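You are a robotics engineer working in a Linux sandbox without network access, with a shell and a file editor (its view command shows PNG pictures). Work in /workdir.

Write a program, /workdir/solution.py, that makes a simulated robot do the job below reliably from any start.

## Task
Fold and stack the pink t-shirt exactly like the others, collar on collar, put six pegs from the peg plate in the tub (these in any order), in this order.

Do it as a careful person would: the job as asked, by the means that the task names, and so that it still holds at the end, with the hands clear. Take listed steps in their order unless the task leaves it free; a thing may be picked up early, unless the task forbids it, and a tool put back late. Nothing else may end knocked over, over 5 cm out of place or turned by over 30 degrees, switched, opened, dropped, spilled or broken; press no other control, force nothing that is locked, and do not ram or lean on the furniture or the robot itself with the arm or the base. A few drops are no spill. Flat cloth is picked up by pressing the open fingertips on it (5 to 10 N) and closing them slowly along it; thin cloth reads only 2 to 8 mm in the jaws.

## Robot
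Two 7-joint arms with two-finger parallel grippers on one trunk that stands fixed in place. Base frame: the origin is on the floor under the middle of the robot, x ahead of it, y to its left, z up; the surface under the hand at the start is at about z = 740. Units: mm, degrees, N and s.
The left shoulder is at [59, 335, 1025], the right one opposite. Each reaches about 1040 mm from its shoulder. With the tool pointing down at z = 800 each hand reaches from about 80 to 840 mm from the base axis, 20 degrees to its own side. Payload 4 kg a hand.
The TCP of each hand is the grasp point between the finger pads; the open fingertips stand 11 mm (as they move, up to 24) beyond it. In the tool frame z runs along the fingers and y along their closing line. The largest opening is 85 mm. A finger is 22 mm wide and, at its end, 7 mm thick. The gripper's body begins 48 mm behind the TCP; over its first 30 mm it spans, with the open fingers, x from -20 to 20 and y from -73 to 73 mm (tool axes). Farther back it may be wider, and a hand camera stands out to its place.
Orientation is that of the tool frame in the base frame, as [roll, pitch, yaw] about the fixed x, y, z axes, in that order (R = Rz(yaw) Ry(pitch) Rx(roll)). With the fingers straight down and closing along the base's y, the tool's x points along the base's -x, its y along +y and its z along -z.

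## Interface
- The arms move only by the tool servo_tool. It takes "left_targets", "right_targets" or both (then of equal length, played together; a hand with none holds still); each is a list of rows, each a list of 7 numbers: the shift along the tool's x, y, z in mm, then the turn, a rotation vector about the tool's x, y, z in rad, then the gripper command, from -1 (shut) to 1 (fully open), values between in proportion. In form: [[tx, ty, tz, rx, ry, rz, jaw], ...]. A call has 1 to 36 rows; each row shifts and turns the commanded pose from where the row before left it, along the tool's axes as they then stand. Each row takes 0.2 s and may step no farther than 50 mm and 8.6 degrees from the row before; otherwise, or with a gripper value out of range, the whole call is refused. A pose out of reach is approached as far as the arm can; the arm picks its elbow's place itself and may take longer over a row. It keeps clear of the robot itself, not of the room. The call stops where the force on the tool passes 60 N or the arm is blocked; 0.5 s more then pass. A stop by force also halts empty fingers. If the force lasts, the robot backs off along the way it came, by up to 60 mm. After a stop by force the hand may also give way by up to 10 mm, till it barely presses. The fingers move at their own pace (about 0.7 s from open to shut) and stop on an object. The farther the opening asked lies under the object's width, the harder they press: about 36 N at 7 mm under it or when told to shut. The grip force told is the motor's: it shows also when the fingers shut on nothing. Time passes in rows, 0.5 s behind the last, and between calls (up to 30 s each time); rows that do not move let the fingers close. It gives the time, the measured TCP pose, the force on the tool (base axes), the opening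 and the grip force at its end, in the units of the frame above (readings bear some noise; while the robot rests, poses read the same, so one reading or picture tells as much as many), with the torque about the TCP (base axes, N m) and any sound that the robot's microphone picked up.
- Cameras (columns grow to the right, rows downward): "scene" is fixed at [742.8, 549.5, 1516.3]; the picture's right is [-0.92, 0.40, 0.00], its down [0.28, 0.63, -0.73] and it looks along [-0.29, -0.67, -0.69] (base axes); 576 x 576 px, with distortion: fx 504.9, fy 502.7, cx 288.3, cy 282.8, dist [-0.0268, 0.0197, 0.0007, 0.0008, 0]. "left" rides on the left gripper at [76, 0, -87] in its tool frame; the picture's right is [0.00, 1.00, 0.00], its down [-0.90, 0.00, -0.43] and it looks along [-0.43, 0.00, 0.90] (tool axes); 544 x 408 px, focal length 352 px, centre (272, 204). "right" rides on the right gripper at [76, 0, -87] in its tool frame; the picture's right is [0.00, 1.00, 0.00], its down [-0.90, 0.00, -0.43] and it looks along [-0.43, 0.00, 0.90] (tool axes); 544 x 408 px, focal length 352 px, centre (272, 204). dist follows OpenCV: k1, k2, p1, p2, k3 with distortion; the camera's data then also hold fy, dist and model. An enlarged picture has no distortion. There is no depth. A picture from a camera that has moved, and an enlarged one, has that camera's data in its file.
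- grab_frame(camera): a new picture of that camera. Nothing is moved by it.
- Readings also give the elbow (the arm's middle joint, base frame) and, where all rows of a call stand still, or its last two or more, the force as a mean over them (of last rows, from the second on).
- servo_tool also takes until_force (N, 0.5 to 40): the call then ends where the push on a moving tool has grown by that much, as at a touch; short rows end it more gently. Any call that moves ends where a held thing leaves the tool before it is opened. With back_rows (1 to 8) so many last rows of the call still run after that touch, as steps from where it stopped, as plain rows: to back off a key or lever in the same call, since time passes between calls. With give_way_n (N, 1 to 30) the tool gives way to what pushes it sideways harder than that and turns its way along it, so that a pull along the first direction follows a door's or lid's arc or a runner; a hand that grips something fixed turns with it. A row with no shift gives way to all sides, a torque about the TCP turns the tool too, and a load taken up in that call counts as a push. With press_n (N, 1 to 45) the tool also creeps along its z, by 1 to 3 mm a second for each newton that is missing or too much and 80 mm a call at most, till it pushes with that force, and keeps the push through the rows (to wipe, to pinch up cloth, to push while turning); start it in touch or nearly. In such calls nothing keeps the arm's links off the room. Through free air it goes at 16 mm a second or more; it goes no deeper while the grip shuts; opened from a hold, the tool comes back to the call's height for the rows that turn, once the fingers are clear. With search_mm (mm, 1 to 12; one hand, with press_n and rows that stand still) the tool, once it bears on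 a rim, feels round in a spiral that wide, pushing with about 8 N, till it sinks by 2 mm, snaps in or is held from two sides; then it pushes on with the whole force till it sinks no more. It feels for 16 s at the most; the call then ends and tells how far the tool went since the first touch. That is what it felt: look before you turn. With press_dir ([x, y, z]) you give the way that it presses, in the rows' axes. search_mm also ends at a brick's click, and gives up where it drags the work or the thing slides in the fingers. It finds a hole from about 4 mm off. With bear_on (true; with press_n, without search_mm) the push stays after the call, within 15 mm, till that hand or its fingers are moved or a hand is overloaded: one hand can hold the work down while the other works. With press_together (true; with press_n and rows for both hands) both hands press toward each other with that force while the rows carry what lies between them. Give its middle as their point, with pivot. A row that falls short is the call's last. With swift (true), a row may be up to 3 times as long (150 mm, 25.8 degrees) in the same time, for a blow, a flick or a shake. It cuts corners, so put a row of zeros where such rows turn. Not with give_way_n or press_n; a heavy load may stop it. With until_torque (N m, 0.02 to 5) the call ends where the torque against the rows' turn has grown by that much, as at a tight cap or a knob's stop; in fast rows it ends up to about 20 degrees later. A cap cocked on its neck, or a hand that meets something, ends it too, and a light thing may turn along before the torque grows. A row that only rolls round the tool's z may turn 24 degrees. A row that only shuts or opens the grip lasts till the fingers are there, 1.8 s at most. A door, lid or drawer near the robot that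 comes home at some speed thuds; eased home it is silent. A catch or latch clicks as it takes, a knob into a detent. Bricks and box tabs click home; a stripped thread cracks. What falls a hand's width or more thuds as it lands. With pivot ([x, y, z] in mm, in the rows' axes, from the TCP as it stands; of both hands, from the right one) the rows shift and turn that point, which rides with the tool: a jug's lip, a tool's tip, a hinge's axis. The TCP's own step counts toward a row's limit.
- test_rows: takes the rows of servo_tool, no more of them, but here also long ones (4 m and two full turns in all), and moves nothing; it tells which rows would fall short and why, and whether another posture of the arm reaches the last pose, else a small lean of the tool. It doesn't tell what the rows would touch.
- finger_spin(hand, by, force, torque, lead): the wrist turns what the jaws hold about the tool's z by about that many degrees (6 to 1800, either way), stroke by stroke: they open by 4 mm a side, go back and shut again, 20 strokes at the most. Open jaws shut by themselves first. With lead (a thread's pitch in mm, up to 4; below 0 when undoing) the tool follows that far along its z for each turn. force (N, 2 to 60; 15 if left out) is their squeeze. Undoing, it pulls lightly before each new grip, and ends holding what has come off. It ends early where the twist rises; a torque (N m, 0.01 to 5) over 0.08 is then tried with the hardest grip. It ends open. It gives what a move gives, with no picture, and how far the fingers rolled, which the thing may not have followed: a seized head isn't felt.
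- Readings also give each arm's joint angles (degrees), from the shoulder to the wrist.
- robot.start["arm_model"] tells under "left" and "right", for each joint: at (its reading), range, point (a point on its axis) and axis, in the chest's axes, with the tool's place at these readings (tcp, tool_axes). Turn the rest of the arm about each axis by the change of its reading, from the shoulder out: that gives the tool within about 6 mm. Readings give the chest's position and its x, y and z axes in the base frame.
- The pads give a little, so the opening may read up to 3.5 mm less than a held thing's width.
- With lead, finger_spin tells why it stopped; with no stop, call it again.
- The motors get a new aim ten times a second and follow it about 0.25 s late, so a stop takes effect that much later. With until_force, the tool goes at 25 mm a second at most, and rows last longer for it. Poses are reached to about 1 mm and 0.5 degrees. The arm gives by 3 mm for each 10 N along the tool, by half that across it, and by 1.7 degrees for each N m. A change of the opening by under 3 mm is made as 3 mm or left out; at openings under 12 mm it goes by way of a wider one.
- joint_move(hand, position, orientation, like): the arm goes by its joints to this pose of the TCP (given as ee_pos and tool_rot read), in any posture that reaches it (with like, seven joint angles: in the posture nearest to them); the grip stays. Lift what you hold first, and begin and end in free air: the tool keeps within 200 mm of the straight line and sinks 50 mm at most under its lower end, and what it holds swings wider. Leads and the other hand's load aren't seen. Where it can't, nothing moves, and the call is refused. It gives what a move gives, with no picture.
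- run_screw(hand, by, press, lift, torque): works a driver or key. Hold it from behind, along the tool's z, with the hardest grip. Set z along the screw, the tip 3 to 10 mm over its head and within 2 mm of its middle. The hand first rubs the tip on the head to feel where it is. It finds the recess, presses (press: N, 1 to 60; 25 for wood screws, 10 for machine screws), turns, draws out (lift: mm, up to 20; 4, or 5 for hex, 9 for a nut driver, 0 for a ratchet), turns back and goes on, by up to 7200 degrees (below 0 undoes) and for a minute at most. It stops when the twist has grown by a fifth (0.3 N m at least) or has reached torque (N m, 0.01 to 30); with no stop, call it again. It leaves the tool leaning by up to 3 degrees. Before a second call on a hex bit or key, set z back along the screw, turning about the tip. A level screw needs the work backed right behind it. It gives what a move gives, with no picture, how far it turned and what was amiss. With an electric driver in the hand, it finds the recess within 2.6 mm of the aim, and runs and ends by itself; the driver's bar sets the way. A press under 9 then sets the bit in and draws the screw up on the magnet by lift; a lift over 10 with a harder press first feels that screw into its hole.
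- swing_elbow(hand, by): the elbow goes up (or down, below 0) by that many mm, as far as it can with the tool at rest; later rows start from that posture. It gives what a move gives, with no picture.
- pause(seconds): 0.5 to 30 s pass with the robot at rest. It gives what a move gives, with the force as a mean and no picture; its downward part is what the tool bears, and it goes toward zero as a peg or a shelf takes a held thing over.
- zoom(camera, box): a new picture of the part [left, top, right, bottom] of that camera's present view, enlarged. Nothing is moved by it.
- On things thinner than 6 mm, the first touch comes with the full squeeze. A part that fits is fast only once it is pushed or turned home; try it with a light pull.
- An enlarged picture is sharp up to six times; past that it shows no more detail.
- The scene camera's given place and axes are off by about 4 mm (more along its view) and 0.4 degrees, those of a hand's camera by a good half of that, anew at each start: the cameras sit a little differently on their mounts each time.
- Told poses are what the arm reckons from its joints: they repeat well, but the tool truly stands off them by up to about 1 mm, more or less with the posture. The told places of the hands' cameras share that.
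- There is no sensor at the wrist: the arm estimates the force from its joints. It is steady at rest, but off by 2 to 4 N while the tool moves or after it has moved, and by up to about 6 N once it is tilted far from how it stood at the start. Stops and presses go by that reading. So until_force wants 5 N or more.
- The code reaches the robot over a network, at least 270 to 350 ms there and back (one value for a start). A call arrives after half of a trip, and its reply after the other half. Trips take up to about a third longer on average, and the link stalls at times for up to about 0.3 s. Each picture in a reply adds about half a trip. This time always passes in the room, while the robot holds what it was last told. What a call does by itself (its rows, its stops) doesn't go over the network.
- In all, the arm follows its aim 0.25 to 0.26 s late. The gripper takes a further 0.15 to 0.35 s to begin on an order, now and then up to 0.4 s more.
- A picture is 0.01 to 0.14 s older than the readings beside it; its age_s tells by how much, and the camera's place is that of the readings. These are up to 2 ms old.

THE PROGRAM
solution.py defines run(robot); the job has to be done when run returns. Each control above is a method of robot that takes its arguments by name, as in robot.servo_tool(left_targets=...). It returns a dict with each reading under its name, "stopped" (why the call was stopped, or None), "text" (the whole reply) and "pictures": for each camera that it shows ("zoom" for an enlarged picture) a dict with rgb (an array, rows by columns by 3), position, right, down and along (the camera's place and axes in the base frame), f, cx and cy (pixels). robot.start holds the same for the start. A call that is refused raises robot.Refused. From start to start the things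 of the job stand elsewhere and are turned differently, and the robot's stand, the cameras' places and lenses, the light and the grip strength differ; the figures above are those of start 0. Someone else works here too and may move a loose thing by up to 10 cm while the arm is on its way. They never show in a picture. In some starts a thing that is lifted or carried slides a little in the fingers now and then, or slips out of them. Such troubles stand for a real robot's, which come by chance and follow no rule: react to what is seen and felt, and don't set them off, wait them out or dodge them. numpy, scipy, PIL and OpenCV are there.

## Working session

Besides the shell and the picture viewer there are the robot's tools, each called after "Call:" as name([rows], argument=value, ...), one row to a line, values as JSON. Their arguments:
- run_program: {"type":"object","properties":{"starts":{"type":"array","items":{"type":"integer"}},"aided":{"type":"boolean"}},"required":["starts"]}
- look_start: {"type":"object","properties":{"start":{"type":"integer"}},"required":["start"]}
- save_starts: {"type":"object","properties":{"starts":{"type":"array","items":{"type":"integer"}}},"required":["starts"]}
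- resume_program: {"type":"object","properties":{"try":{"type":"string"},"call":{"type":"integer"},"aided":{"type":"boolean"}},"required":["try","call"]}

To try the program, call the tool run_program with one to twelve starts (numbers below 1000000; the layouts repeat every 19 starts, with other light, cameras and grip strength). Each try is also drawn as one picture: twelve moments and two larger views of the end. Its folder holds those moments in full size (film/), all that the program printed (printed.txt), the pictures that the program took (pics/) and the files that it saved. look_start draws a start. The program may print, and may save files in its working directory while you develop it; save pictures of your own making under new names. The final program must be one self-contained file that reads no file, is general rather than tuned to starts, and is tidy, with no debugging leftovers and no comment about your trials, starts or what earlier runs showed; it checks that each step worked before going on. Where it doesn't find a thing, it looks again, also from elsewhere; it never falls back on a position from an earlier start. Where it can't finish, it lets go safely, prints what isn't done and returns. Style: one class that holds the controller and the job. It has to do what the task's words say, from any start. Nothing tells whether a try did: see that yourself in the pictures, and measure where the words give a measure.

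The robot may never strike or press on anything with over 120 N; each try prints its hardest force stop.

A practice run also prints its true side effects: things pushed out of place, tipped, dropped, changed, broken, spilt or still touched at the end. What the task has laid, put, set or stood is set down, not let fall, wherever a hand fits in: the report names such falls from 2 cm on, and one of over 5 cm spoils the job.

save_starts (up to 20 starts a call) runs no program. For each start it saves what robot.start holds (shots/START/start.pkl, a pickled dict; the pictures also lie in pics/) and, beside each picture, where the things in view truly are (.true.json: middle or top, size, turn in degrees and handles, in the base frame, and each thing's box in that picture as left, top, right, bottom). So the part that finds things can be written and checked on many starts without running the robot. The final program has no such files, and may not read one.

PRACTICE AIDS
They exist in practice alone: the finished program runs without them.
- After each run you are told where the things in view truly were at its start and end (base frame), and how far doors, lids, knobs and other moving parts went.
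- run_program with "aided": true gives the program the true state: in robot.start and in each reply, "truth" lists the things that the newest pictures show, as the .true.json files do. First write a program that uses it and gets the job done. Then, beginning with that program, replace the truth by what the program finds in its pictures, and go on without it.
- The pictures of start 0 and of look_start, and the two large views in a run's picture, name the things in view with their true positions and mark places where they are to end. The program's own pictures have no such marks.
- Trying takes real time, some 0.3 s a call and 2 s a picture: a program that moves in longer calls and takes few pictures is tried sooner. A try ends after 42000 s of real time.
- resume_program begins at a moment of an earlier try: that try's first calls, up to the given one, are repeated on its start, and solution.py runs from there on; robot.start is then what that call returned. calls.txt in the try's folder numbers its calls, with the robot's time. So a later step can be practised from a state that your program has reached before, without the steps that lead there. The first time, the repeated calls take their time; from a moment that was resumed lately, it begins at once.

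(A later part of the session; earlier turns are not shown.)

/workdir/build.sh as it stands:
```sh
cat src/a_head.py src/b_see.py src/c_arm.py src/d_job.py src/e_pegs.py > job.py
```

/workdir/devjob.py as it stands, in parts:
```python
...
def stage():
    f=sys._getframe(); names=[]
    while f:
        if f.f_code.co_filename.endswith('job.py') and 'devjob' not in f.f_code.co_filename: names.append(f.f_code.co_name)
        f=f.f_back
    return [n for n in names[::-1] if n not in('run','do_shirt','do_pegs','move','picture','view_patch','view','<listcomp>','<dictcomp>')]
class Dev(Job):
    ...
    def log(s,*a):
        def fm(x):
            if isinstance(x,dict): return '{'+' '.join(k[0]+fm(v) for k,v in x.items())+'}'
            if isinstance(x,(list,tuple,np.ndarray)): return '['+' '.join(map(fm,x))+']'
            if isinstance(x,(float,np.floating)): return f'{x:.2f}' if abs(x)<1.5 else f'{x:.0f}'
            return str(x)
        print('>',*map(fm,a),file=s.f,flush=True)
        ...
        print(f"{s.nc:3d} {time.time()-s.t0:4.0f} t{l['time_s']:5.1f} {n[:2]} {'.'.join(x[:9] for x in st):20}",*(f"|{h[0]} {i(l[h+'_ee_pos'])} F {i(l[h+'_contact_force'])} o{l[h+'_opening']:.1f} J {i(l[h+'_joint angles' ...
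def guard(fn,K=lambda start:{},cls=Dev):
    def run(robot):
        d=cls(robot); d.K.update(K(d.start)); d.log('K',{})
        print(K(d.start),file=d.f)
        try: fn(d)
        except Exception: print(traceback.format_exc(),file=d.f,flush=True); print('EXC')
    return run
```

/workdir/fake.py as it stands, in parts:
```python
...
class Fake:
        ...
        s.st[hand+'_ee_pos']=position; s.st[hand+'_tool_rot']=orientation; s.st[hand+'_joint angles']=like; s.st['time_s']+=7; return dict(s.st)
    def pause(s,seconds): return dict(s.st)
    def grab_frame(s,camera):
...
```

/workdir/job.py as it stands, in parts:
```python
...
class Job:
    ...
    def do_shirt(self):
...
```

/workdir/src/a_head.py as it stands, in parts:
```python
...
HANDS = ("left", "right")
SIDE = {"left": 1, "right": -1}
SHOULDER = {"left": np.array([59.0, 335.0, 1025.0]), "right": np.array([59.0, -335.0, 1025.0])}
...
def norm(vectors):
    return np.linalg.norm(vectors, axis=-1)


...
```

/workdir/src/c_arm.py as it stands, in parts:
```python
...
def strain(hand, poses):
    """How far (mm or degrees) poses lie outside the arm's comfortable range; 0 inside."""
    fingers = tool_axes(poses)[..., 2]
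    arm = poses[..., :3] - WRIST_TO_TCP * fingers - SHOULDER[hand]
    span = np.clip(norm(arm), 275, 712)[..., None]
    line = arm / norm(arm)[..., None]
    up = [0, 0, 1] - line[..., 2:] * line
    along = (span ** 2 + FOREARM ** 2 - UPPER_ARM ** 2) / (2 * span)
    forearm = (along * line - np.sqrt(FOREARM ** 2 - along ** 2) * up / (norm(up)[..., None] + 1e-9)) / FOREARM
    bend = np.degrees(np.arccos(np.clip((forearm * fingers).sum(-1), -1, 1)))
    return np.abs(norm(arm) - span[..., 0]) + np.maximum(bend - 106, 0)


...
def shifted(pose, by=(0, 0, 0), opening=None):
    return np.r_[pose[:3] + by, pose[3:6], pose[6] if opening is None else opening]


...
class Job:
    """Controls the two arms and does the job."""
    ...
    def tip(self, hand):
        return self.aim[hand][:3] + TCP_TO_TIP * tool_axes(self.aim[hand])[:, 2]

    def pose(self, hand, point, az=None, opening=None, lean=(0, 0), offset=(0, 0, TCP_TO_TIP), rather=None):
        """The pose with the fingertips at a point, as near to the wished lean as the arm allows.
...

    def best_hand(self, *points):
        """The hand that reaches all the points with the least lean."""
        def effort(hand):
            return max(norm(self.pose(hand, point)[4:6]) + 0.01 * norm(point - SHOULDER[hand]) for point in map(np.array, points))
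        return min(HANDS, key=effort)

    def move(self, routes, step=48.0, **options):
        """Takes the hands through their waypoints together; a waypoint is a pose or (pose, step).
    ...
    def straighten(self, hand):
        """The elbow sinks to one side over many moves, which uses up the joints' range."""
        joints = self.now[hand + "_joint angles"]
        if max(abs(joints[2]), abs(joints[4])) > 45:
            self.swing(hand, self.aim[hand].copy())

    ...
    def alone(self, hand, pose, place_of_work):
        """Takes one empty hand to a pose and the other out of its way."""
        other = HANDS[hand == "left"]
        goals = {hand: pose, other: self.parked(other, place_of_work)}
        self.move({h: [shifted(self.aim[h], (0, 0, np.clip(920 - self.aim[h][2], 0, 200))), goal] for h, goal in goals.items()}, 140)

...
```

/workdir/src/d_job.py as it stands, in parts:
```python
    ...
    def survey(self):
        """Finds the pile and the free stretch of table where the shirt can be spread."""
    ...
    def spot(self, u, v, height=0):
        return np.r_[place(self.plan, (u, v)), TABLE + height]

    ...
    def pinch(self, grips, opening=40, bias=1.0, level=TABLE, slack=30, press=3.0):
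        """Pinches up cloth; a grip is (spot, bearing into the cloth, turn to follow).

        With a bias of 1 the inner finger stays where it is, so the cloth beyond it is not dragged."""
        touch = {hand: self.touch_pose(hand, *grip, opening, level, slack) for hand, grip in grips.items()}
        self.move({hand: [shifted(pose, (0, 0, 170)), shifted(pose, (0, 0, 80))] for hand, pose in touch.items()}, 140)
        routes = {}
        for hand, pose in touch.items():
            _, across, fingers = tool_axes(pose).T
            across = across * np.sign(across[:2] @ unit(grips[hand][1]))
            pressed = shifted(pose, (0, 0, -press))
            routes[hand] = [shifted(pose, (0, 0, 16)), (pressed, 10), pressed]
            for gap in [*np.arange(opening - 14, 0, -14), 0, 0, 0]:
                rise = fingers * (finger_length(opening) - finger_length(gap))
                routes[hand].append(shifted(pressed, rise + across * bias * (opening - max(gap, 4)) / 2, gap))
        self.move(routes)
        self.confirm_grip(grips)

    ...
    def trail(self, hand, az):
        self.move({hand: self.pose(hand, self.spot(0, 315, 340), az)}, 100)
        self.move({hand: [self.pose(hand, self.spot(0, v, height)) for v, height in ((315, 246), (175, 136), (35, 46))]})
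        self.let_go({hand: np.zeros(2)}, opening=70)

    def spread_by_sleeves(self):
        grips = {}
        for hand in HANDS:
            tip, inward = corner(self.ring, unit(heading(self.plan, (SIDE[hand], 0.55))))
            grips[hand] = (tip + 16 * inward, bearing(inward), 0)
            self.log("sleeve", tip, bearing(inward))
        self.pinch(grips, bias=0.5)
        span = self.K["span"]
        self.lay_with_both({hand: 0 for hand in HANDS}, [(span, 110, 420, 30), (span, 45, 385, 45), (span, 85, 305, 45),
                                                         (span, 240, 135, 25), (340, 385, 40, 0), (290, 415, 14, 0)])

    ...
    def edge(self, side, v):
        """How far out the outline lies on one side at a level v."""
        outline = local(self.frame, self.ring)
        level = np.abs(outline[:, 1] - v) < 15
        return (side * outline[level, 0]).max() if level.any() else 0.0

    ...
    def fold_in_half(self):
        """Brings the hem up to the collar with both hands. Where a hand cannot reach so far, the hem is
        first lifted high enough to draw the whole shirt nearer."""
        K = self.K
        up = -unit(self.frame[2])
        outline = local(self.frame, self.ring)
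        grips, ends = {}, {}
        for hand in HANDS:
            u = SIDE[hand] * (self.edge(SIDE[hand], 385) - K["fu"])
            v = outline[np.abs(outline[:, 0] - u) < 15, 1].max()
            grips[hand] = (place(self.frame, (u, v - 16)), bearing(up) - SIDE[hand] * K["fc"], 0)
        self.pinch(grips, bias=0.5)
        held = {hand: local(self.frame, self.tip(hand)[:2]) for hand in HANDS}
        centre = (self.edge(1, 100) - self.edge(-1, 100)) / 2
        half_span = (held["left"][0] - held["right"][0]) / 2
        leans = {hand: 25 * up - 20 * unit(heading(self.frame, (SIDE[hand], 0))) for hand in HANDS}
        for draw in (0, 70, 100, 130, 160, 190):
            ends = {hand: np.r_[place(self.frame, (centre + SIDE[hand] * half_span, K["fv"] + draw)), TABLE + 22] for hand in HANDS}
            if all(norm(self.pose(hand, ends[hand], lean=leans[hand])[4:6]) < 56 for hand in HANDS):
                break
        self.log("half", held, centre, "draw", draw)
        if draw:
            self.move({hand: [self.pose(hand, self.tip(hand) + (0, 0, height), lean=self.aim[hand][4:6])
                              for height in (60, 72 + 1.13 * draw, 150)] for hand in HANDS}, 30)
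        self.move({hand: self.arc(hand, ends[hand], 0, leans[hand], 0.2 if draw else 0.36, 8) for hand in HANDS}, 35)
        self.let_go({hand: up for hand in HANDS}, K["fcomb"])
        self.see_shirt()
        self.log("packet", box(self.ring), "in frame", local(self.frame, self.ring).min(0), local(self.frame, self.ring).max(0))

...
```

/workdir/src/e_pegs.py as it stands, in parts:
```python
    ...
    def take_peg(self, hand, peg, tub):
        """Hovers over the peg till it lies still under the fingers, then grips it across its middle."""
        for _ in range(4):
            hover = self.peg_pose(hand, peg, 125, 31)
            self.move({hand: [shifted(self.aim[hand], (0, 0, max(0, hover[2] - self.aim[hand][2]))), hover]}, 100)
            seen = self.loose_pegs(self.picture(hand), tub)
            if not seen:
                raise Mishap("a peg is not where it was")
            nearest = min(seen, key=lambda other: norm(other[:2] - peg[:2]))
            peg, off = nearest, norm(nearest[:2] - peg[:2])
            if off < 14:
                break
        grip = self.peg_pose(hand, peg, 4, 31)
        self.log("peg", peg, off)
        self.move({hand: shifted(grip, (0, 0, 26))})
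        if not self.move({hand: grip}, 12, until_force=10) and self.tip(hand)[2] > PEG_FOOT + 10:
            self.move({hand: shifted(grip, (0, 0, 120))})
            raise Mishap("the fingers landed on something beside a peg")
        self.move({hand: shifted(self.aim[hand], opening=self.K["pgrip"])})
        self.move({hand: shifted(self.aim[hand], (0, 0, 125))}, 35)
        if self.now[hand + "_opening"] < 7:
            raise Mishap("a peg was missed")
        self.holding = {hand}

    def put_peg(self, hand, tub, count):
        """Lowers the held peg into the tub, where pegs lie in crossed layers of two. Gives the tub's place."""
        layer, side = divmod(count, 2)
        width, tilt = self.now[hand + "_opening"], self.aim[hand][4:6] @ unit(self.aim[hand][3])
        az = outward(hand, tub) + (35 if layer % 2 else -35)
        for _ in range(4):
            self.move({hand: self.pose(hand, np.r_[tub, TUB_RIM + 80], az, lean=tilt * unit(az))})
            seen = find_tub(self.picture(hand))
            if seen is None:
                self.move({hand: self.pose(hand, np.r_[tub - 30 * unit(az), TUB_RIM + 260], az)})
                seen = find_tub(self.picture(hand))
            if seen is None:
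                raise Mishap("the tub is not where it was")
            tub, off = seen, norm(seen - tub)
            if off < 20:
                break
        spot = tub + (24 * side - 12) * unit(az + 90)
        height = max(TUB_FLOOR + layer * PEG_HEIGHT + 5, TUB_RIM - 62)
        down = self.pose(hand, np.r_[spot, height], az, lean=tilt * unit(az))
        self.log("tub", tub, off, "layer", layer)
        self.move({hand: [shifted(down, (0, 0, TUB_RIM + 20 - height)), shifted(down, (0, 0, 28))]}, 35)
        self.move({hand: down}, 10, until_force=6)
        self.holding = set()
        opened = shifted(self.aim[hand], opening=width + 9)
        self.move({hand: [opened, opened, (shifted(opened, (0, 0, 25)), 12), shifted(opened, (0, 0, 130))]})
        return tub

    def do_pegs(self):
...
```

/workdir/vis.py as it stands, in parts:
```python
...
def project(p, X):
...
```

```bash
cd /workdir; python3 - <<'E'
import re
def sub(f,a,b,n=1):
    s=open(f).read(); assert a in s,(f,a); open(f,'w').write(s.replace(a,b))
A,D,P='src/c_arm.py','src/d_job.py','src/e_pegs.py'
sub(A,"    return np.abs(norm(arm) - span[..., 0]) + np.maximum(bend - 106, 0)","    return np.abs(norm(arm) - span[..., 0]) + np.maximum(bend - 106, 0) + np.maximum(110 - arm[..., 0], 0)")
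sub(A,"    def best_hand(self","""    def raised(self, hand, pose, height):
        \"\"\"A pose that much higher, leaning more if the arm needs it.\"\"\"
        return self.pose(hand, pose[:3] + (0, 0, height), pose[3], pose[6], pose[4:6], (0, 0, 0))

    def best_hand(self""")
sub(A,"[shifted(self.aim[h], (0, 0, np.clip(920 - self.aim[h][2], 0, 200))), goal]","[self.raised(h, self.aim[h], np.clip(920 - self.aim[h][2], 0, 200)), goal]")
sub(D,"[shifted(pose, (0, 0, 170)), shifted(pose, (0, 0, 80))]","[self.raised(hand, pose, 170), shifted(pose, (0, 0, 80))]")
sub(D,"        self.pinch(grips, bias=0.5)\n        span = self.K","        self.pinch(grips, bias=0.5, slack=70)\n        span = self.K")
sub(D,"""        self.move({hand: self.pose(hand, self.spot(0, 315, 340), az)}, 100)
        self.move({hand: [self.pose(hand, self.spot(0, v, height))""","""        reach = [norm(self.spot(0, 250) - SHOULDER[each]) for each in HANDS]
        u = np.clip(0.1 * (reach[0] - reach[1]), -45, 45)
        self.move({hand: self.pose(hand, self.spot(u, 315, 340), az)}, 100)
        self.move({hand: [self.pose(hand, self.spot(u, v, height))""")
sub(D,"""            u = SIDE[hand] * (self.edge(SIDE[hand], 385) - K["fu"])
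""","""            u = (left - right) / 2 + SIDE[hand] * max((left + right) / 2 - K["fu"], 63)
""")
sub(D,"        grips, ends = {}, {}\n","        left, right = self.edge(1, 385), self.edge(-1, 385)\n        grips = {}\n")
E
sh build.sh; python3 fake.py 0 1 3 4 5 6 7 11 15 2>&1 | cut -c1-150; grep -h "route\|plan" /tmp/fake_start{4,5,7}/log.txt
cat > solution.py <<'E'
import sys
sys.path.insert(0,'/workdir')
from devjob import *
def go(d):
    d.survey(); d.log('plan',d.plan,d.folder,'pile',d.pile); d.do_pegs()
run=guard(go,lambda s:dict(pgrip=0 if s%2 else 12))
E
python3 fake.py 0 4 6 2>&1 | cut -c1-150; tail -5 /tmp/fake_start0/log.txt
```

```text
0 148
1 146
3 145
4 144
5 145
  STRAIN left [ 722. -378.  837.] 731 ['fold_in_half', 'let_go']
6 150
7 143
  STRAIN left [ 637. -426.  839.] 732 ['fold_in_half', 'let_go']
11 150
15 144
> plan [644 -52 188] right pile [364 -438 8]
> route [[471 -424 1084 -82 0.00 0.00 0.00] [471 -424 1019 -82 0.00 0.00 0.00] [414 -431 953 -82 18 2 0.00] [327 -443 874 -82 12 0.91 0.00] [274 -450 824 -82 -3 -2 0.00]]
> plan [748 -28 180] right pile [487 -395 -22]
> route [[587 -435 1084 -112 0.00 0.00 0.00] [587 -435 1019 -112 0.00 0.00 0.00] [533 -414 953 -112 17 -7 0.00] [446 -380 872 -112 25 -9 0.00] [395 -359 823 -112 14 -5 0.00]]
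> plan [708 -68 180] right pile [394 -394 -10]
> route [[499 -413 1084 -100 0.00 0.00 0.00] [499 -413 1019 -100 0.00 0.00 0.00] [443 -403 953 -100 18 -3 0.00] [357 -387 874 -100 11 -2 0.00] [304 -378 824 -100 -4 0.17 0.00]]
EXC
0 23
EXC
4 21
EXC
6 23
  File "/workdir/fake.py", line 33, in grab_frame
    elif st[0]=='draw_out_heap': p=s.P['00s' if s.off[1]>=100 else '01s']
         ~~^^^
IndexError: list index out of range
```

```bash
cd /workdir; sed -i "s/if n not in('run','do_shirt','do_pegs',/if n not in('run','do_shirt',/" devjob.py; python3 fake.py 0 4 6 2>&1 | cut -c1-150 | head -30; tail -5 /tmp/fake_start0/log.txt
```

```text
  STRAIN left [ 649.   28. 1031.] 736 ['do_pegs', 'put_peg']
  STRAIN left [ 639.   11. 1047.] 743 ['do_pegs', 'put_peg']
  STRAIN left [ 639.   11. 1047.] 743 ['do_pegs', 'take_peg']
  STRAIN left [ 636.   34. 1047.] 731 ['do_pegs', 'put_peg']
  STRAIN left [ 636.   34. 1047.] 731 ['do_pegs', 'take_peg']
  STRAIN left [ 627.   17. 1063.] 738 ['do_pegs', 'put_peg']
  STRAIN left [ 627.   17. 1063.] 738 ['do_pegs', 'take_peg']
  STRAIN left [ 649.   28. 1028.] 735 ['do_pegs', 'put_peg']
  STRAIN left [ 649.   28. 1063.] 750 ['do_pegs', 'put_peg']
  STRAIN left [ 649.   28. 1063.] 750 ['do_pegs', 'take_peg']
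  STRAIN left [ 639.   11. 1044.] 742 ['do_pegs', 'put_peg']
  STRAIN left [ 639.   11. 1079.] 758 ['do_pegs', 'put_peg']
  STRAIN left [ 639.   11. 1079.] 758 ['do_pegs', 'take_peg']
  STRAIN left [ 636.   34. 1079.] 746 ['do_pegs', 'put_peg']
  STRAIN left [ 627.   17. 1060.] 737 ['do_pegs', 'put_peg']
  STRAIN left [ 627.   17. 1095.] 754 ['do_pegs', 'put_peg']
  STRAIN left [ 627.   17. 1095.] 754 ['do_pegs', 'take_peg']
  STRAIN left [ 649.   28. 1025.] 734 ['do_pegs', 'put_peg']
  STRAIN left [ 649.   28. 1060.] 749 ['do_pegs', 'put_peg']
  STRAIN left [ 649.   28. 1095.] 766 ['do_pegs', 'put_peg']
  STRAIN left [ 649.   28. 1095.] 766 ['do_pegs', 'take_peg']
  STRAIN left [ 639.   12. 1041.] 730 ['do_pegs', 'put_peg']
  STRAIN left [ 639.   12. 1076.] 747 ['do_pegs', 'put_peg']
  STRAIN left [ 639.   12. 1111.] 764 ['do_pegs', 'put_peg']
  STRAIN left [ 639.   12. 1111.] 764 ['do_pegs', 'take_peg']
  STRAIN left [ 636.   34. 1076.] 745 ['do_pegs', 'put_peg']
  STRAIN left [ 636.   34. 1111.] 762 ['do_pegs', 'put_peg']
  STRAIN left [ 636.   34. 1111.] 762 ['do_pegs', 'take_peg']
  STRAIN left [ 627.   17. 1057.] 736 ['do_pegs', 'put_peg']
  STRAIN left [ 627.   17. 1092.] 752 ['do_pegs', 'put_peg']
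488    8 t662.8 se do_pegs.put_peg      |l 645 31 1121 F 0 0 0 o12.0 J -16 0 0 16 
489    8 t664.2 se do_pegs.put_peg      |l 645 31 1093 F 0 0 0 o12.0 J -16 0 0 16 
490    8 t666.6 se do_pegs.put_peg      |l 645 31 1223 F 0 0 0 o21.0 J -16 0 0 16 
491    8 t668.4 se do_pegs.see_tub.alone |l 565 22 1223 F 0 0 0 o85.0 J -16 0 0 16 |r 432 -478 1153 F 0 0 0 o85.0 J 30 0 0 -30 
492 PIC p98_do_pegs 
```

```bash
cd /workdir; sed -i 's/layer, side = divmod(count, 2)/layer, side = divmod(min(count, PEGS - 1), 2)/' src/e_pegs.py; sh build.sh
```

```text
(no output)
```

Call:
run_program(starts=[0,2,4,6,10,11], aided=true)

```text
start 0: the program ran to its end; ended at 173 s after 90 calls; force stops 0; side effects: none; picture: runs/011_start0/film.png
truly, at the start (base frame, mm): pink t-shirt middle [868.0, -22.0, 772.0], its own corners (two of the hem, then the upper outer ends) [[947.0, -19.0, 741.0], [875.0, -26.0, 741.0], [820.0, 77.0, 741.0], [922.0, -100.0, 741.0]], the middle of its top edge [784.0, 2.0, 745.0], 20% lying open; peg middle [449.0, 68.0, 752.0], turned -159.0 degrees; tub top [640.0, 22.0, 744.0], turned -6.0 degrees; peg middle [443.0, 107.0, 752.0], turned 18.0 degrees; peg middle [497.0, -36.0, 752.0], turned 21.0 degrees; peg middle [476.0, -3.0, 752.0], turned -161.0 degrees; peg middle [470.0, 36.0, 752.0], turned 25.0 degrees; peg middle [422.0, 139.0, 752.0], turned -156.0 degrees; grooved post middle [600.0, 315.0, 829.0], turned -90.0 degrees; grooved post middle [600.0, 365.0, 829.0], turned -90.0 degrees; corner knob middle [520.0, 310.0, 752.0], turned -90.0 degrees; grooved post middle [600.0, 415.0, 829.0], turned -90.0 degrees; peg plate middle [460.0, 52.0, 745.0], turned -159.0 degrees; corner knob middle [520.0,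 365.0, 752.0], turned -90.0 degrees; top frame middle [400.0, 320.0, 745.0], turned -90.0 degrees; tub middle [640.0, 22.0, 778.0], turned -6.0 degrees
truly, at the end (base frame, mm): pink t-shirt middle [868.0, -22.0, 772.0], its own corners (two of the hem, then the upper outer ends) [[947.0, -19.0, 741.0], [875.0, -26.0, 741.0], [820.0, 77.0, 741.0], [922.0, -100.0, 741.0]], the middle of its top edge [784.0, 2.0, 745.0], 20% lying open; peg middle [634.0, 6.0, 752.0], turned -65.0 degrees; tub top [638.0, 10.0, 744.0], turned -10.0 degrees; peg middle [653.0, 18.0, 753.0], turned 120.0 degrees; peg middle [640.0, -7.0, 768.0], turned 2.0 degrees; peg middle [639.0, 13.0, 769.0], turned 175.0 degrees; peg middle [621.0, 0.0, 784.0], turned -63.0 degrees; peg middle [647.0, 12.0, 786.0], turned 115.0 degrees

start 2: the program ran to its end; ended at 172 s after 86 calls; force stops 0; side effects: none; picture: runs/011_start2/film.png
truly, at the start (base frame, mm): pink t-shirt middle [784.0, 12.0, 772.0], its own corners (two of the hem, then the upper outer ends) [[863.0, 19.0, 741.0], [791.0, 9.0, 741.0], [732.0, 109.0, 741.0], [842.0, -63.0, 741.0]], the middle of its top edge [700.0, 32.0, 745.0], 21% lying open; peg middle [317.0, -100.0, 752.0], turned -17.0 degrees; tub top [597.0, 16.0, 744.0], turned 7.0 degrees; peg middle [348.0, 10.0, 752.0], turned 164.0 degrees; peg middle [374.0, 81.0, 752.0], turned 160.0 degrees; peg middle [323.0, -62.0, 752.0], turned 157.0 degrees; peg middle [343.0, -29.0, 752.0], turned -20.0 degrees; peg middle [368.0, 43.0, 752.0], turned -22.0 degrees; grooved post middle [550.0, 315.0, 829.0], turned -90.0 degrees; grooved post middle [550.0, 365.0, 829.0], turned -90.0 degrees; corner knob middle [470.0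, 310.0, 752.0], turned -90.0 degrees; tub middle [597.0, 16.0, 778.0], turned 7.0 degrees; grooved post middle [550.0, 415.0, 829.0], turned -90.0 degrees; top frame middle [350.0, 320.0, 745.0], turned -90.0 degrees; peg plate middle [346.0, -10.0, 745.0], turned -20.0 degrees; corner knob middle [470.0, 365.0, 752.0], turned -90.0 degrees
truly, at the end (base frame, mm): pink t-shirt middle [784.0, 12.0, 772.0], its own corners (two of the hem, then the upper outer ends) [[863.0, 19.0, 741.0], [791.0, 9.0, 741.0], [732.0, 109.0, 741.0], [842.0, -63.0, 741.0]], the middle of its top edge [700.0, 32.0, 745.0], 21% lying open; peg middle [590.0, 4.0, 752.0], turned -65.0 degrees; tub top [592.0, 9.0, 744.0], turned 9.0 degrees; peg middle [607.0, 18.0, 753.0], turned 118.0 degrees; peg middle [596.0, -6.0, 768.0], turned 9.0 degrees; peg middle [593.0, 14.0, 769.0], turned -178.0 degrees; peg middle [579.0, -3.0, 784.0], turned -59.0 degrees; peg middle [603.0, 11.0, 786.0], turned 114.0 degrees; folded blue t-shirt middle [430.0, -647.0, 775.0], turned -112.0 degrees; folded yellow t-shirt middle [439.0, -643.0, 754.0], turned -115.0 degrees; clothes tray middle [437.0, -645.0, 746.0], turned -114.0 degrees

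start 4: the program ran to its end; ended at 157 s after 84 calls; force stops 0; side effects: none; picture: runs/011_start4/film.png
truly, at the start (base frame, mm): pink t-shirt middle [737.0, 227.0, 772.0], its own corners (two of the hem, then the upper outer ends) [[816.0, 216.0, 741.0], [743.0, 222.0, 741.0], [708.0, 333.0, 741.0], [776.0, 140.0, 741.0]], the middle of its top edge [659.0, 265.0, 745.0], 21% lying open; peg middle [352.0, 322.0, 752.0], turned 167.0 degrees; tub top [537.0, 312.0, 744.0], turned -1.0 degrees; peg middle [335.0, 248.0, 752.0], turned 171.0 degrees; peg middle [318.0, 174.0, 752.0], turned 164.0 degrees; peg middle [334.0, 209.0, 752.0], turned -13.0 degrees; peg middle [351.0, 283.0, 752.0], turned -15.0 degrees; peg middle [317.0, 135.0, 752.0], turned -10.0 degrees; grooved post middle [500.0, 565.0, 829.0], turned -90.0 degrees; grooved post middle [500.0, 615.0, 829.0], turned -90.0 degrees; grooved post middle [500.0, 665.0, 829.0], turned -90.0 degrees; corner knob middle [420.0, 560.0, 752.0], turned -90.0 degrees; peg plate middle [335.0, 228.0, 745.0], turned -13.0 degrees; corner knob middle [420.0, 615.0, 752.0], turned -90.0 degrees; tub middle [537.0, 312.0, 778.0], turned -1.0 degrees; top frame middle [300.0, 570.0, 745.0], turned -90.0 degrees
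truly, at the end (base frame, mm): pink t-shirt middle [737.0, 227.0, 772.0], its own corners (two of the hem, then the upper outer ends) [[816.0, 216.0, 741.0], [743.0, 222.0, 741.0], [708.0, 333.0, 741.0], [776.0, 140.0, 741.0]], the middle of its top edge [659.0, 265.0, 745.0], 21% lying open; peg middle [539.0, 296.0, 752.0], turned -39.0 degrees; tub top [538.0, 302.0, 744.0], turned -1.0 degrees; peg middle [548.0, 316.0, 753.0], turned 143.0 degrees; peg middle [547.0, 288.0, 768.0], turned 29.0 degrees; peg middle [537.0, 305.0, 769.0], turned -157.0 degrees; peg middle [529.0, 286.0, 784.0], turned -41.0 degrees; peg middle [546.0, 308.0, 786.0], turned 141.0 degrees; folded blue t-shirt middle [366.0, -434.0, 775.0], turned -83.0 degrees; folded yellow t-shirt middle [378.0, -424.0, 754.0], turned -85.0 degrees; clothes tray middle [371.0, -429.0, 746.0], turned -84.0 degrees

start 6: the program ran to its end; ended at 181 s after 90 calls; force stops 0; side effects: none; picture: runs/011_start6/film.png
truly, at the start (base frame, mm): pink t-shirt middle [934.0, -155.0, 772.0], its own corners (two of the hem, then the upper outer ends) [[1012.0, -140.0, 741.0], [941.0, -158.0, 741.0], [872.0, -64.0, 741.0], [999.0, -224.0, 741.0]], the middle of its top edge [848.0, -144.0, 745.0], 21% lying open; peg middle [468.0, -137.0, 752.0], turned -1.0 degrees; peg middle [461.0, -213.0, 752.0], turned -5.0 degrees; peg middle [456.0, -174.0, 752.0], turned 173.0 degrees; peg middle [475.0, -61.0, 752.0], turned -8.0 degrees; peg middle [470.0, -23.0, 752.0], turned 178.0 degrees; peg middle [463.0, -98.0, 752.0], turned 175.0 degrees; top frame middle [500.0, 170.0, 745.0], turned -90.0 degrees; grooved post middle [700.0, 165.0, 829.0], turned -90.0 degrees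; corner knob middle [620.0, 160.0, 752.0], turned -90.0 degrees; peg plate middle [465.0, -118.0, 745.0], turned 175.0 degrees; grooved post middle [700.0, 215.0, 829.0], turned -90.0 degrees; corner knob middle [620.0, 215.0, 752.0], turned -90.0 degrees; grooved post middle [700.0, 265.0, 829.0], turned -90.0 degrees; corner knob middle [620.0, 270.0, 752.0], turned -90.0 degrees
truly, at the end (base frame, mm): pink t-shirt middle [934.0, -155.0, 772.0], its own corners (two of the hem, then the upper outer ends) [[1012.0, -140.0, 741.0], [941.0, -158.0, 741.0], [872.0, -64.0, 741.0], [999.0, -224.0, 741.0]], the middle of its top edge [848.0, -144.0, 745.0], 21% lying open; peg middle [745.0, -205.0, 752.0], turned -26.0 degrees; tub top [743.0, -200.0, 744.0], turned -14.0 degrees; peg middle [752.0, -183.0, 753.0], turned 158.0 degrees; peg middle [759.0, -216.0, 768.0], turned 54.0 degrees; peg middle [738.0, -199.0, 769.0], turned -145.0 degrees; peg middle [738.0, -217.0, 784.0], turned -24.0 degrees; peg middle [750.0, -193.0, 786.0], turned 157.0 degrees; grooved post middle [700.0, 265.0, 829.0], turned -90.0 degrees; top frame middle [500.0, 170.0, 745.0], turned -90.0 degrees; grooved post middle [700.0, 215.0, 829.0], turned -90.0 degrees; corner knob middle [620.0, 270.0, 752.0], turned -90.0 degrees; grooved post middle [700.0, 165.0, 829.0], turned -90.0 degrees

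start 10: the program ran to its end; ended at 181 s after 87 calls; force stops 0; side effects: none; picture: runs/011_start10/film.png
truly, at the start (base frame, mm): pink t-shirt middle [749.0, 424.0, 772.0], its own corners (two of the hem, then the upper outer ends) [[828.0, 427.0, 741.0], [756.0, 420.0, 741.0], [701.0, 523.0, 741.0], [803.0, 346.0, 741.0]], the middle of its top edge [665.0, 447.0, 745.0], 21% lying open; peg middle [369.0, 451.0, 752.0], turned -34.0 degrees; tub top [552.0, 426.0, 744.0], turned 1.0 degrees; peg middle [292.0, 320.0, 752.0], turned -31.0 degrees; peg middle [331.0, 385.0, 752.0], turned -27.0 degrees; peg middle [305.0, 356.0, 752.0], turned 147.0 degrees; peg middle [382.0, 487.0, 752.0], turned 152.0 degrees; peg middle [343.0, 422.0, 752.0], turned 149.0 degrees; grooved post middle [500.0, 765.0, 829.0], turned -90.0 degrees; tub middle [552.0, 426.0, 778.0], turned 1.0 degrees; grooved post middle [500.0, 815.0, 829.0], turned -90.0 degrees; corner knob middle [420.0, 760.0, 752.0], turned -90.0 degrees; peg plate middle [337.0, 403.0, 745.0], turned 149.0 degrees; corner knob middle [420.0, 815.0, 752.0], turned -90.0 degrees; top frame middle [300.0, 770.0, 745.0], turned -90.0 degrees; folded blue t-shirt middle [364.0, -213.0, 775.0], turned -89.0 degrees
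truly, at the end (base frame, mm): pink t-shirt middle [749.0, 424.0, 772.0], its own corners (two of the hem, then the upper outer ends) [[828.0, 427.0, 741.0], [756.0, 420.0, 741.0], [701.0, 523.0, 741.0], [803.0, 346.0, 741.0]], the middle of its top edge [665.0, 447.0, 745.0], 21% lying open; peg middle [560.0, 410.0, 752.0], turned -24.0 degrees; tub top [563.0, 422.0, 744.0], turned 0.0 degrees; peg middle [565.0, 428.0, 752.0], turned 157.0 degrees; peg middle [573.0, 415.0, 768.0], turned 44.0 degrees; peg middle [555.0, 432.0, 768.0], turned -132.0 degrees; peg middle [555.0, 405.0, 784.0], turned -28.0 degrees; peg middle [569.0, 433.0, 784.0], turned 154.0 degrees; folded blue t-shirt middle [364.0, -213.0, 775.0], turned -89.0 degrees; folded yellow t-shirt middle [374.0, -209.0, 754.0], turned -91.0 degrees; clothes tray middle [369.0, -208.0, 746.0], turned -90.0 degrees

start 11: the program ran to its end; ended at 170 s after 89 calls; force stops 0; side effects: none; picture: runs/011_start11/film.png
truly, at the start (base frame, mm): pink t-shirt middle [843.0, -287.0, 772.0], its own corners (two of the hem, then the upper outer ends) [[919.0, -264.0, 741.0], [851.0, -289.0, 741.0], [772.0, -202.0, 741.0], [914.0, -349.0, 741.0]], the middle of its top edge [756.0, -284.0, 745.0], 20% lying open; peg middle [405.0, -319.0, 752.0], turned 13.0 degrees; tub top [635.0, -279.0, 744.0], turned -5.0 degrees; peg middle [391.0, -244.0, 752.0], turned 10.0 degrees; peg middle [362.0, -134.0, 752.0], turned -170.0 degrees; peg middle [376.0, -208.0, 752.0], turned -166.0 degrees; peg middle [390.0, -283.0, 752.0], turned -173.0 degrees; peg middle [377.0, -169.0, 752.0], turned 8.0 degrees; grooved post middle [600.0, 65.0, 829.0], turned -90.0 degrees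; grooved post middle [600.0, 115.0, 829.0], turned -90.0 degrees; grooved post middle [600.0, 165.0, 829.0], turned -90.0 degrees; corner knob middle [520.0, 60.0, 752.0], turned -90.0 degrees; corner knob middle [520.0, 115.0, 752.0], turned -90.0 degrees; top frame middle [400.0, 70.0, 745.0], turned -90.0 degrees; corner knob middle [520.0, 170.0, 752.0], turned -90.0 degrees; folded blue t-shirt middle [468.0, -902.0, 775.0], turned -66.0 degrees
truly, at the end (base frame, mm): pink t-shirt middle [843.0, -287.0, 772.0], its own corners (two of the hem, then the upper outer ends) [[919.0, -264.0, 741.0], [851.0, -289.0, 741.0], [772.0, -202.0, 741.0], [914.0, -349.0, 741.0]], the middle of its top edge [756.0, -284.0, 745.0], 20% lying open; peg middle [636.0, -296.0, 752.0], turned -32.0 degrees; tub top [639.0, -288.0, 744.0], turned -5.0 degrees; peg middle [646.0, -274.0, 752.0], turned 153.0 degrees; peg middle [650.0, -295.0, 768.0], turned 41.0 degrees; peg middle [630.0, -278.0, 768.0], turned -139.0 degrees; peg middle [633.0, -303.0, 784.0], turned -32.0 degrees; peg middle [645.0, -276.0, 784.0], turned 150.0 degrees; grooved post middle [600.0, 165.0, 829.0], turned -90.0 degrees; grooved post middle [600.0, 115.0, 829.0], turned -90.0 degrees; grooved post middle [600.0, 65.0, 829.0], turned -90.0 degrees; corner knob middle [520.0, 170.0, 752.0], turned -90.0 degrees; corner knob middle [520.0, 115.0, 752.0], turned -90.0 degrees
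```

Call:
run_program(starts=[13,17], aided=true)

```text
start 13: the program ran to its end; ended at 178 s after 91 calls; force stops 0; side effects: none; picture: runs/012_start13/film.png
truly, at the start (base frame, mm): pink t-shirt middle [807.0, -11.0, 772.0], its own corners (two of the hem, then the upper outer ends) [[887.0, -12.0, 741.0], [814.0, -15.0, 741.0], [765.0, 91.0, 741.0], [857.0, -91.0, 741.0]], the middle of its top edge [725.0, 17.0, 745.0], 21% lying open; peg middle [386.0, 28.0, 752.0], turned 67.0 degrees; tub top [585.0, 1.0, 744.0], turned -5.0 degrees; peg middle [418.0, 5.0, 752.0], turned -116.0 degrees; peg middle [348.0, 36.0, 752.0], turned -109.0 degrees; peg middle [456.0, -2.0, 752.0], turned 70.0 degrees; peg middle [316.0, 58.0, 752.0], turned 65.0 degrees; peg middle [278.0, 66.0, 752.0], turned -113.0 degrees; grooved post middle [550.0, 315.0, 829.0], turned -90.0 degrees; grooved post middle [550.0, 365.0, 829.0], turned -90.0 degrees; grooved post middle [550.0, 415.0, 829.0], turned -90.0 degrees; corner knob middle [470.0, 310.0, 752.0], turned -90.0 degrees; corner knob middle [470.0, 365.0, 752.0], turned -90.0 degrees; top frame middle [350.0, 320.0, 745.0], turned -90.0 degrees; tub middle [585.0, 1.0, 778.0], turned -5.0 degrees; corner knob middle [470.0, 420.0, 752.0], turned -90.0 degrees
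truly, at the end (base frame, mm): pink t-shirt middle [807.0, -11.0, 772.0], its own corners (two of the hem, then the upper outer ends) [[887.0, -12.0, 741.0], [814.0, -15.0, 741.0], [765.0, 91.0, 741.0], [857.0, -91.0, 741.0]], the middle of its top edge [725.0, 17.0, 745.0], 21% lying open; peg middle [582.0, -11.0, 752.0], turned 110.0 degrees; tub top [586.0, -9.0, 744.0], turned -8.0 degrees; peg middle [603.0, -4.0, 753.0], turned -72.0 degrees; peg middle [579.0, -14.0, 769.0], turned -163.0 degrees; peg middle [585.0, 9.0, 768.0], turned 3.0 degrees; peg middle [573.0, -15.0, 784.0], turned 111.0 degrees; peg middle [600.0, -6.0, 787.0], turned -65.0 degrees; grooved post middle [550.0, 415.0, 829.0], turned -90.0 degrees; grooved post middle [550.0, 365.0, 829.0], turned -90.0 degrees; grooved post middle [550.0, 315.0, 829.0], turned -90.0 degrees; corner knob middle [470.0, 420.0, 752.0], turned -90.0 degrees; corner knob middle [470.0, 365.0, 752.0], turned -90.0 degrees; corner knob middle [470.0, 310.0, 752.0], turned -90.0 degrees; top frame middle [350.0, 320.0, 745.0], turned -90.0 degrees

start 17: the program ran to its end; ended at 168 s after 86 calls; force stops 0; side effects: none; picture: runs/012_start17/film.png
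truly, at the start (base frame, mm): pink t-shirt middle [892.0, 7.0, 772.0], its own corners (two of the hem, then the upper outer ends) [[967.0, 33.0, 741.0], [899.0, 5.0, 741.0], [816.0, 87.0, 741.0], [966.0, -52.0, 741.0]], the middle of its top edge [805.0, 5.0, 745.0], 21% lying open; peg middle [496.0, -32.0, 752.0], turned 130.0 degrees; tub top [703.0, 63.0, 744.0], turned -1.0 degrees; peg middle [470.0, -61.0, 752.0], turned -54.0 degrees; peg middle [408.0, -105.0, 752.0], turned -51.0 degrees; peg middle [558.0, 12.0, 752.0], turned 126.0 degrees; peg middle [531.0, -16.0, 752.0], turned -56.0 degrees; peg middle [434.0, -77.0, 752.0], turned 123.0 degrees; grooved post middle [650.0, 315.0, 829.0], turned -90.0 degrees; grooved post middle [650.0, 365.0, 829.0], turned -90.0 degrees; corner knob middle [570.0, 310.0, 752.0], turned -90.0 degrees; top frame middle [450.0, 320.0, 745.0], turned -90.0 degrees; corner knob middle [570.0, 365.0, 752.0], turned -90.0 degrees; grooved post middle [650.0, 415.0, 829.0], turned -90.0 degrees; tub middle [703.0, 63.0, 778.0], turned -1.0 degrees; corner knob middle [570.0, 420.0, 752.0], turned -90.0 degrees
truly, at the end (base frame, mm): pink t-shirt middle [892.0, 7.0, 772.0], its own corners (two of the hem, then the upper outer ends) [[967.0, 33.0, 741.0], [899.0, 5.0, 741.0], [816.0, 87.0, 741.0], [966.0, -52.0, 741.0]], the middle of its top edge [805.0, 5.0, 745.0], 21% lying open; peg middle [700.0, 43.0, 752.0], turned -62.0 degrees; tub top [702.0, 50.0, 744.0], turned -5.0 degrees; peg middle [714.0, 60.0, 753.0], turned 123.0 degrees; peg middle [704.0, 33.0, 768.0], turned 5.0 degrees; peg middle [701.0, 51.0, 769.0], turned -178.0 degrees; peg middle [685.0, 38.0, 784.0], turned -52.0 degrees; peg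 middle [708.0, 52.0, 785.0], turned 118.0 degrees
```

```bash
cd /workdir; for r in runs/01[12]_*; do echo $r $(stat -c '%w %y' $r/log.txt | cut -c12-19,48-55); done; cut -c1-170 runs/011_start0/log.txt | head -60
```

```text
runs/011_start0 02:17:1202:23:45
runs/011_start10 02:17:1302:24:21
runs/011_start11 02:17:0402:24:15
runs/011_start2 02:17:1202:23:15
runs/011_start4 02:17:1202:23:46
runs/011_start6 02:17:0702:24:16
runs/012_start13 02:25:2202:31:41
runs/012_start17 02:25:2002:31:25
> K {}
{'pgrip': 12}
  1   11 t  7.1 jo survey.swing         |l 479 400 1309 F 0 0 -1 o85.0 J -29 -10 -13 18 
  2   27 t 16.7 jo survey.swing         |r 479 -200 1310 F -1 0 -1 o85.0 J 10 -17 16 -26 
  3 PIC p00_survey C 947 -19 741, 875 -26 741, 820 77 741, 922 -100 741, 784 2 745, 868 -22 772 top851 open0.2
  4 PIC p01_survey C 947 -19 741, 875 -26 741, 820 77 741, 922 -100 741, 784 2 745, 868 -22 772 top851 open0.2
  5   35 t 20.4 se survey.see_pile.search.sweep.alone |l 432 261 1153 F 0 0 -1 o85.0 J -20 -30 1 -10 |r 476 -250 1310 F -1 -1 -1 o85.0 J 12 -6 11 -17 
  6 PIC p02_survey C 947 -19 741, 875 -26 741, 820 77 741, 922 -100 741, 784 2 745, 868 -22 772 top851 open0.2
  7   42 t 24.7 se survey.see_pile.alone |l 432 260 1152 F -1 1 -2 o85.0 J -20 -30 1 -11 |r 424 -676 1114 F -1 -1 -1 o85.0 J -22 47 -36 73 
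  8   50 t 29.3 jo survey.see_pile.straighte.swing |r 423 -676 1114 F -2 1 0 o85.0 J -67 -15 -17 57 
  9 PIC p03_survey C 947 -19 741, 875 -26 741, 820 77 741, 922 -100 741, 784 2 745, 868 -22 772 top851 open0.2
 10   54 t 31.2 se survey.see_pile.alone |l 432 260 1153 F 0 1 -1 o85.0 J -20 -30 1 -11 |r 417 -738 1114 F 0 0 -1 o85.0 J -70 -13 -17 61 
 11 PIC p04_survey C 947 -19 741, 875 -26 741, 820 77 741, 922 -100 741, 784 2 745, 868 -22 772 top851 open0.2
 12   63 t 35.0 se survey.alone         |l 432 260 1153 F 2 1 -1 o85.0 J -20 -30 1 -11 |r 464 -299 1307 F 0 -1 0 o0.0 J -33 -40 3 -5 
 13 PIC p05_survey C 947 -19 741, 875 -26 741, 820 77 741, 922 -100 741, 784 2 745, 868 -22 772 top851 open0.2
 14   69 t 37.9 se survey.alone         |l 432 260 1153 F 2 1 -1 o85.0 J -20 -30 1 -11 |r 464 -300 1307 F -1 -1 0 o85.0 J -34 -39 2 -5 
 15 PIC p06_survey C 947 -19 741, 875 -26 741, 820 77 741, 922 -100 741, 784 2 745, 868 -22 772 top851 open0.2
> plan [748 -316 180] right pile [483 -739 30]
 16   77 t 41.9 se do_pegs.see_tub.alone |l 565 21 1223 F 0 0 -2 o85.0 J 24 -38 38 -47 |r 432 -478 1152 F -1 -1 -1 o85.0 J -48 -18 -11 31 
 17 PIC p07_do_pegs 
 18   82 t 45.1 se do_pegs.alone        |l 384 51 1152 F 1 0 0 o85.0 J 18 -42 26 -63 |r 431 -449 1152 F 0 -1 0 o85.0 J -46 -20 -10 27 
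 19 PIC p08_do_pegs 
> pegs 6 left
 20   89 t 48.7 se do_pegs.take_peg     |l 499 -36 893 F 0 -1 0 o30.8 J 23 -34 26 -78 
 21 PIC p09_do_pegs 
> peg [498 -35 21] 1.38
 22   92 t 50.5 se do_pegs.take_peg     |l 498 -36 798 F -1 0 1 o30.8 J 24 -31 30 -81 
 23   95 t 52.4 se do_pegs.take_peg     |l 498 -35 772 F 0 -1 0 o30.8 J 24 -30 31 -82 
 24  101 t 54.5 se do_pegs.take_peg     |l 498 -35 772 F -1 -1 0 o17.9 J 24 -30 31 -82 
 25  105 t 56.2 se do_pegs.take_peg     |l 498 -35 897 F 1 0 -2 o17.9 J 23 -34 26 -78 
 26  113 t 59.2 se do_pegs.put_peg      |l 642 22 919 F 0 0 0 o17.9 J 15 -49 42 20 
 27 PIC p10_do_pegs 
> tub [640 19] 4 layer 0
 28  119 t 61.5 se do_pegs.put_peg      |l 629 13 805 F 1 -1 0 o17.9 J 13 -47 45 13 
 29  125 t 63.4 se do_pegs.put_peg      |l 630 13 777 F 1 0 0 o17.9 J 13 -46 45 13 
 30  132 t 66.3 se do_pegs.put_peg      |l 629 13 908 F 1 -2 0 o26.9 J 14 -49 42 17 
 31  136 t 68.6 se do_pegs.take_peg     |l 479 -3 894 F 1 -2 1 o30.8 J 47 15 -10 -49 
 32 PIC p11_do_pegs 
> peg [477 -2 19] 2
 33  140 t 70.6 se do_pegs.take_peg     |l 478 -2 797 F -2 -1 1 o30.8 J 46 12 -12 -47 
 34  144 t 72.5 se do_pegs.take_peg     |l 477 -2 772 F 1 0 2 o30.8 J 45 12 -13 -47 
 35  149 t 74.1 se do_pegs.take_peg     |l 477 -2 772 F 1 0 2 o17.2 J 45 12 -13 -47 
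 36  156 t 75.8 se do_pegs.take_peg     |l 477 -2 896 F -2 0 0 o17.2 J 46 14 -10 -49 
 37  166 t 79.0 se do_pegs.put_peg      |l 641 19 919 F 0 0 1 o17.2 J 26 -5 4 34 
 38 PIC p12_do_pegs 
> tub [631 12] 12 layer 0
 39  172 t 81.2 se do_pegs.put_peg      |l 642 16 804 F 1 0 2 o17.2 J 26 -5 5 33 
 40  177 t 83.2 se do_pegs.put_peg      |l 642 16 788 F 1 1 2 o17.2 J 26 -5 5 33 stopped in row 3 (left hand): the force on the tool changed by as much as was asked; the 
 41  187 t 85.9 se do_pegs.put_peg      |l 642 16 918 F 1 0 -1 o26.1 J 26 -6 5 33 
 42  191 t 88.2 se do_pegs.take_peg     |l 472 36 893 F 0 -1 1 o31.2 J 70 64 -44 -24 
 43 PIC p13_do_pegs 
> peg [471 36 25] 1.12
 44  196 t 90.1 se do_pegs.take_peg     |l 471 37 799 F -1 0 0 o31.2 J 68 58 -52 -19 
 45  199 t 92.0 se do_pegs.take_peg     |l 471 37 772 F 0 -1 1 o31.2 J 67 55 -54 -17 
 46  206 t 94.0 se do_pegs.take_peg     |l 471 37 772 F -1 0 1 o17.9 J 67 55 -54 -17 
 47  212 t 95.8 se do_pegs.take_peg     |l 472 37 898 F 1 -1 0 o17.9 J 70 63 -43 -25 
 48  217 t 97.7 se do_pegs.put_peg      |l 631 12 919 F -1 0 0 o17.9 J 45 53 -44 -16 
 49 PIC p14_do_pegs 
> tub [639 15] 9 layer 1
 50  222 t 99.9 se do_pegs.put_peg      |l 640 3 816 F -1 1 0 o17.9 J 46 52 -47 -14 
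```

```bash
cd /workdir; sed -i 's/abs(joints\[4\])) > 45:/abs(joints[4])) > 55:/' src/c_arm.py; sed -i 's/(24 \* side - 12)/(20 * side - 10)/; s/TUB_RIM - 62/TUB_RIM - 58/; s/width + 9/width + 7/; s/self.K\["pgrip"\]/11/' src/e_pegs.py; sh build.sh
python3 - <<'E'
s=open('devjob.py').read()
s=s.replace("def guard(","""    def peek(s,X,half=170):
        from vis import project
        p=s.raw.start['pictures']['scene']; c=project(p,np.array(X,float)); r=half*p['f']/norm(np.array(X)-p['position'])
        if np.isfinite(c).all():
            c=np.clip(c,r,575-r); s.robot.zoom(camera='scene',box=[int(v) for v in (c[0]-r,c[1]-r,c[0]+r,c[1]+r)])
    def move(s,routes,*a,**k):
        r=Job.move(s,routes,*a,**k); st=stage()
        if st==['stack'] and s.holding and norm(s.tip(next(iter(routes)))[:2]-s.pile[:2])<200: 
            t=s.tip(next(iter(routes))); s.peek(np.r_[(t[:2]+s.pile[:2])/2,(t[2]+790)/2],200)
        return r
def guard(""")
open('devjob.py','w').write(s)
s=open('fake.py').read()
s=s.replace("    def pause(","    def zoom(s,camera,box): return dict(s.st,pictures={'zoom':s.P['02s']})\n    def pause(")
open('fake.py','w').write(s)
E
cat > solution.py <<'E'
import sys
sys.path.insert(0,'/workdir')
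from devjob import *
S=[dict(),dict(scomb=35,sk=50),dict(slean=45,sz=18,sop=28,sk=10)]
H=[dict(),dict(hlean=35,hz=16,hop=28)]
F=[dict(),dict(fc=0)]
OVER=[(260,260,0),(255,190,0),(190,172,0),(100,105,.5),(40,52,.9),(0,14,1)]
PLAIN=[(200,274,0),(200,209,0),(150,144,.4),(60,64,.8),(0,14,1)]
P=lambda p,t:[(a,b,c*t) for a,b,c in p]
T=[dict(),dict(tpath=P(OVER,0),tcomb=0),dict(tpath=P(OVER,45)),dict(tpath=P(PLAIN,0),tcomb=0,tdepth=8,top=40),dict(tpath=P(OVER,45),tdepth=8,top=40,tcomb=0)]
V={0:(0,0,0,0),1:(1,1,1,2),2:(2,0,0,1),3:(2,1,1,4),4:(1,0,1,1),5:(0,1,0,3),6:(2,0,0,2),8:(1,0,0,0),10:(2,1,1,3),11:(1,1,0,4),15:(0,0,1,2),16:(2,1,0,0)}
def K(s):
    a,b,c,e=V[s%19]; return {**S[a],**H[b],**F[c],**T[e]}
def go(d):
    d.survey(); d.log('plan',d.plan,d.folder,'pile',d.pile); d.do_shirt(); d.peek(np.r_[d.pile[:2],790])
run=guard(go,K)
E
python3 fake.py 0 1 2 3 4 5 6 8 11 15 16 2>&1 | cut -c1-150 | awk '!s[$1 $2 $NF]++'
```

```text
0 148
1 148
2 146
3 146
4 142
5 146
  STRAIN left [ 722. -378.  837.] 731 ['fold_in_half', 'let_go']
6 151
8 145
11 152
15 144
16 149
```

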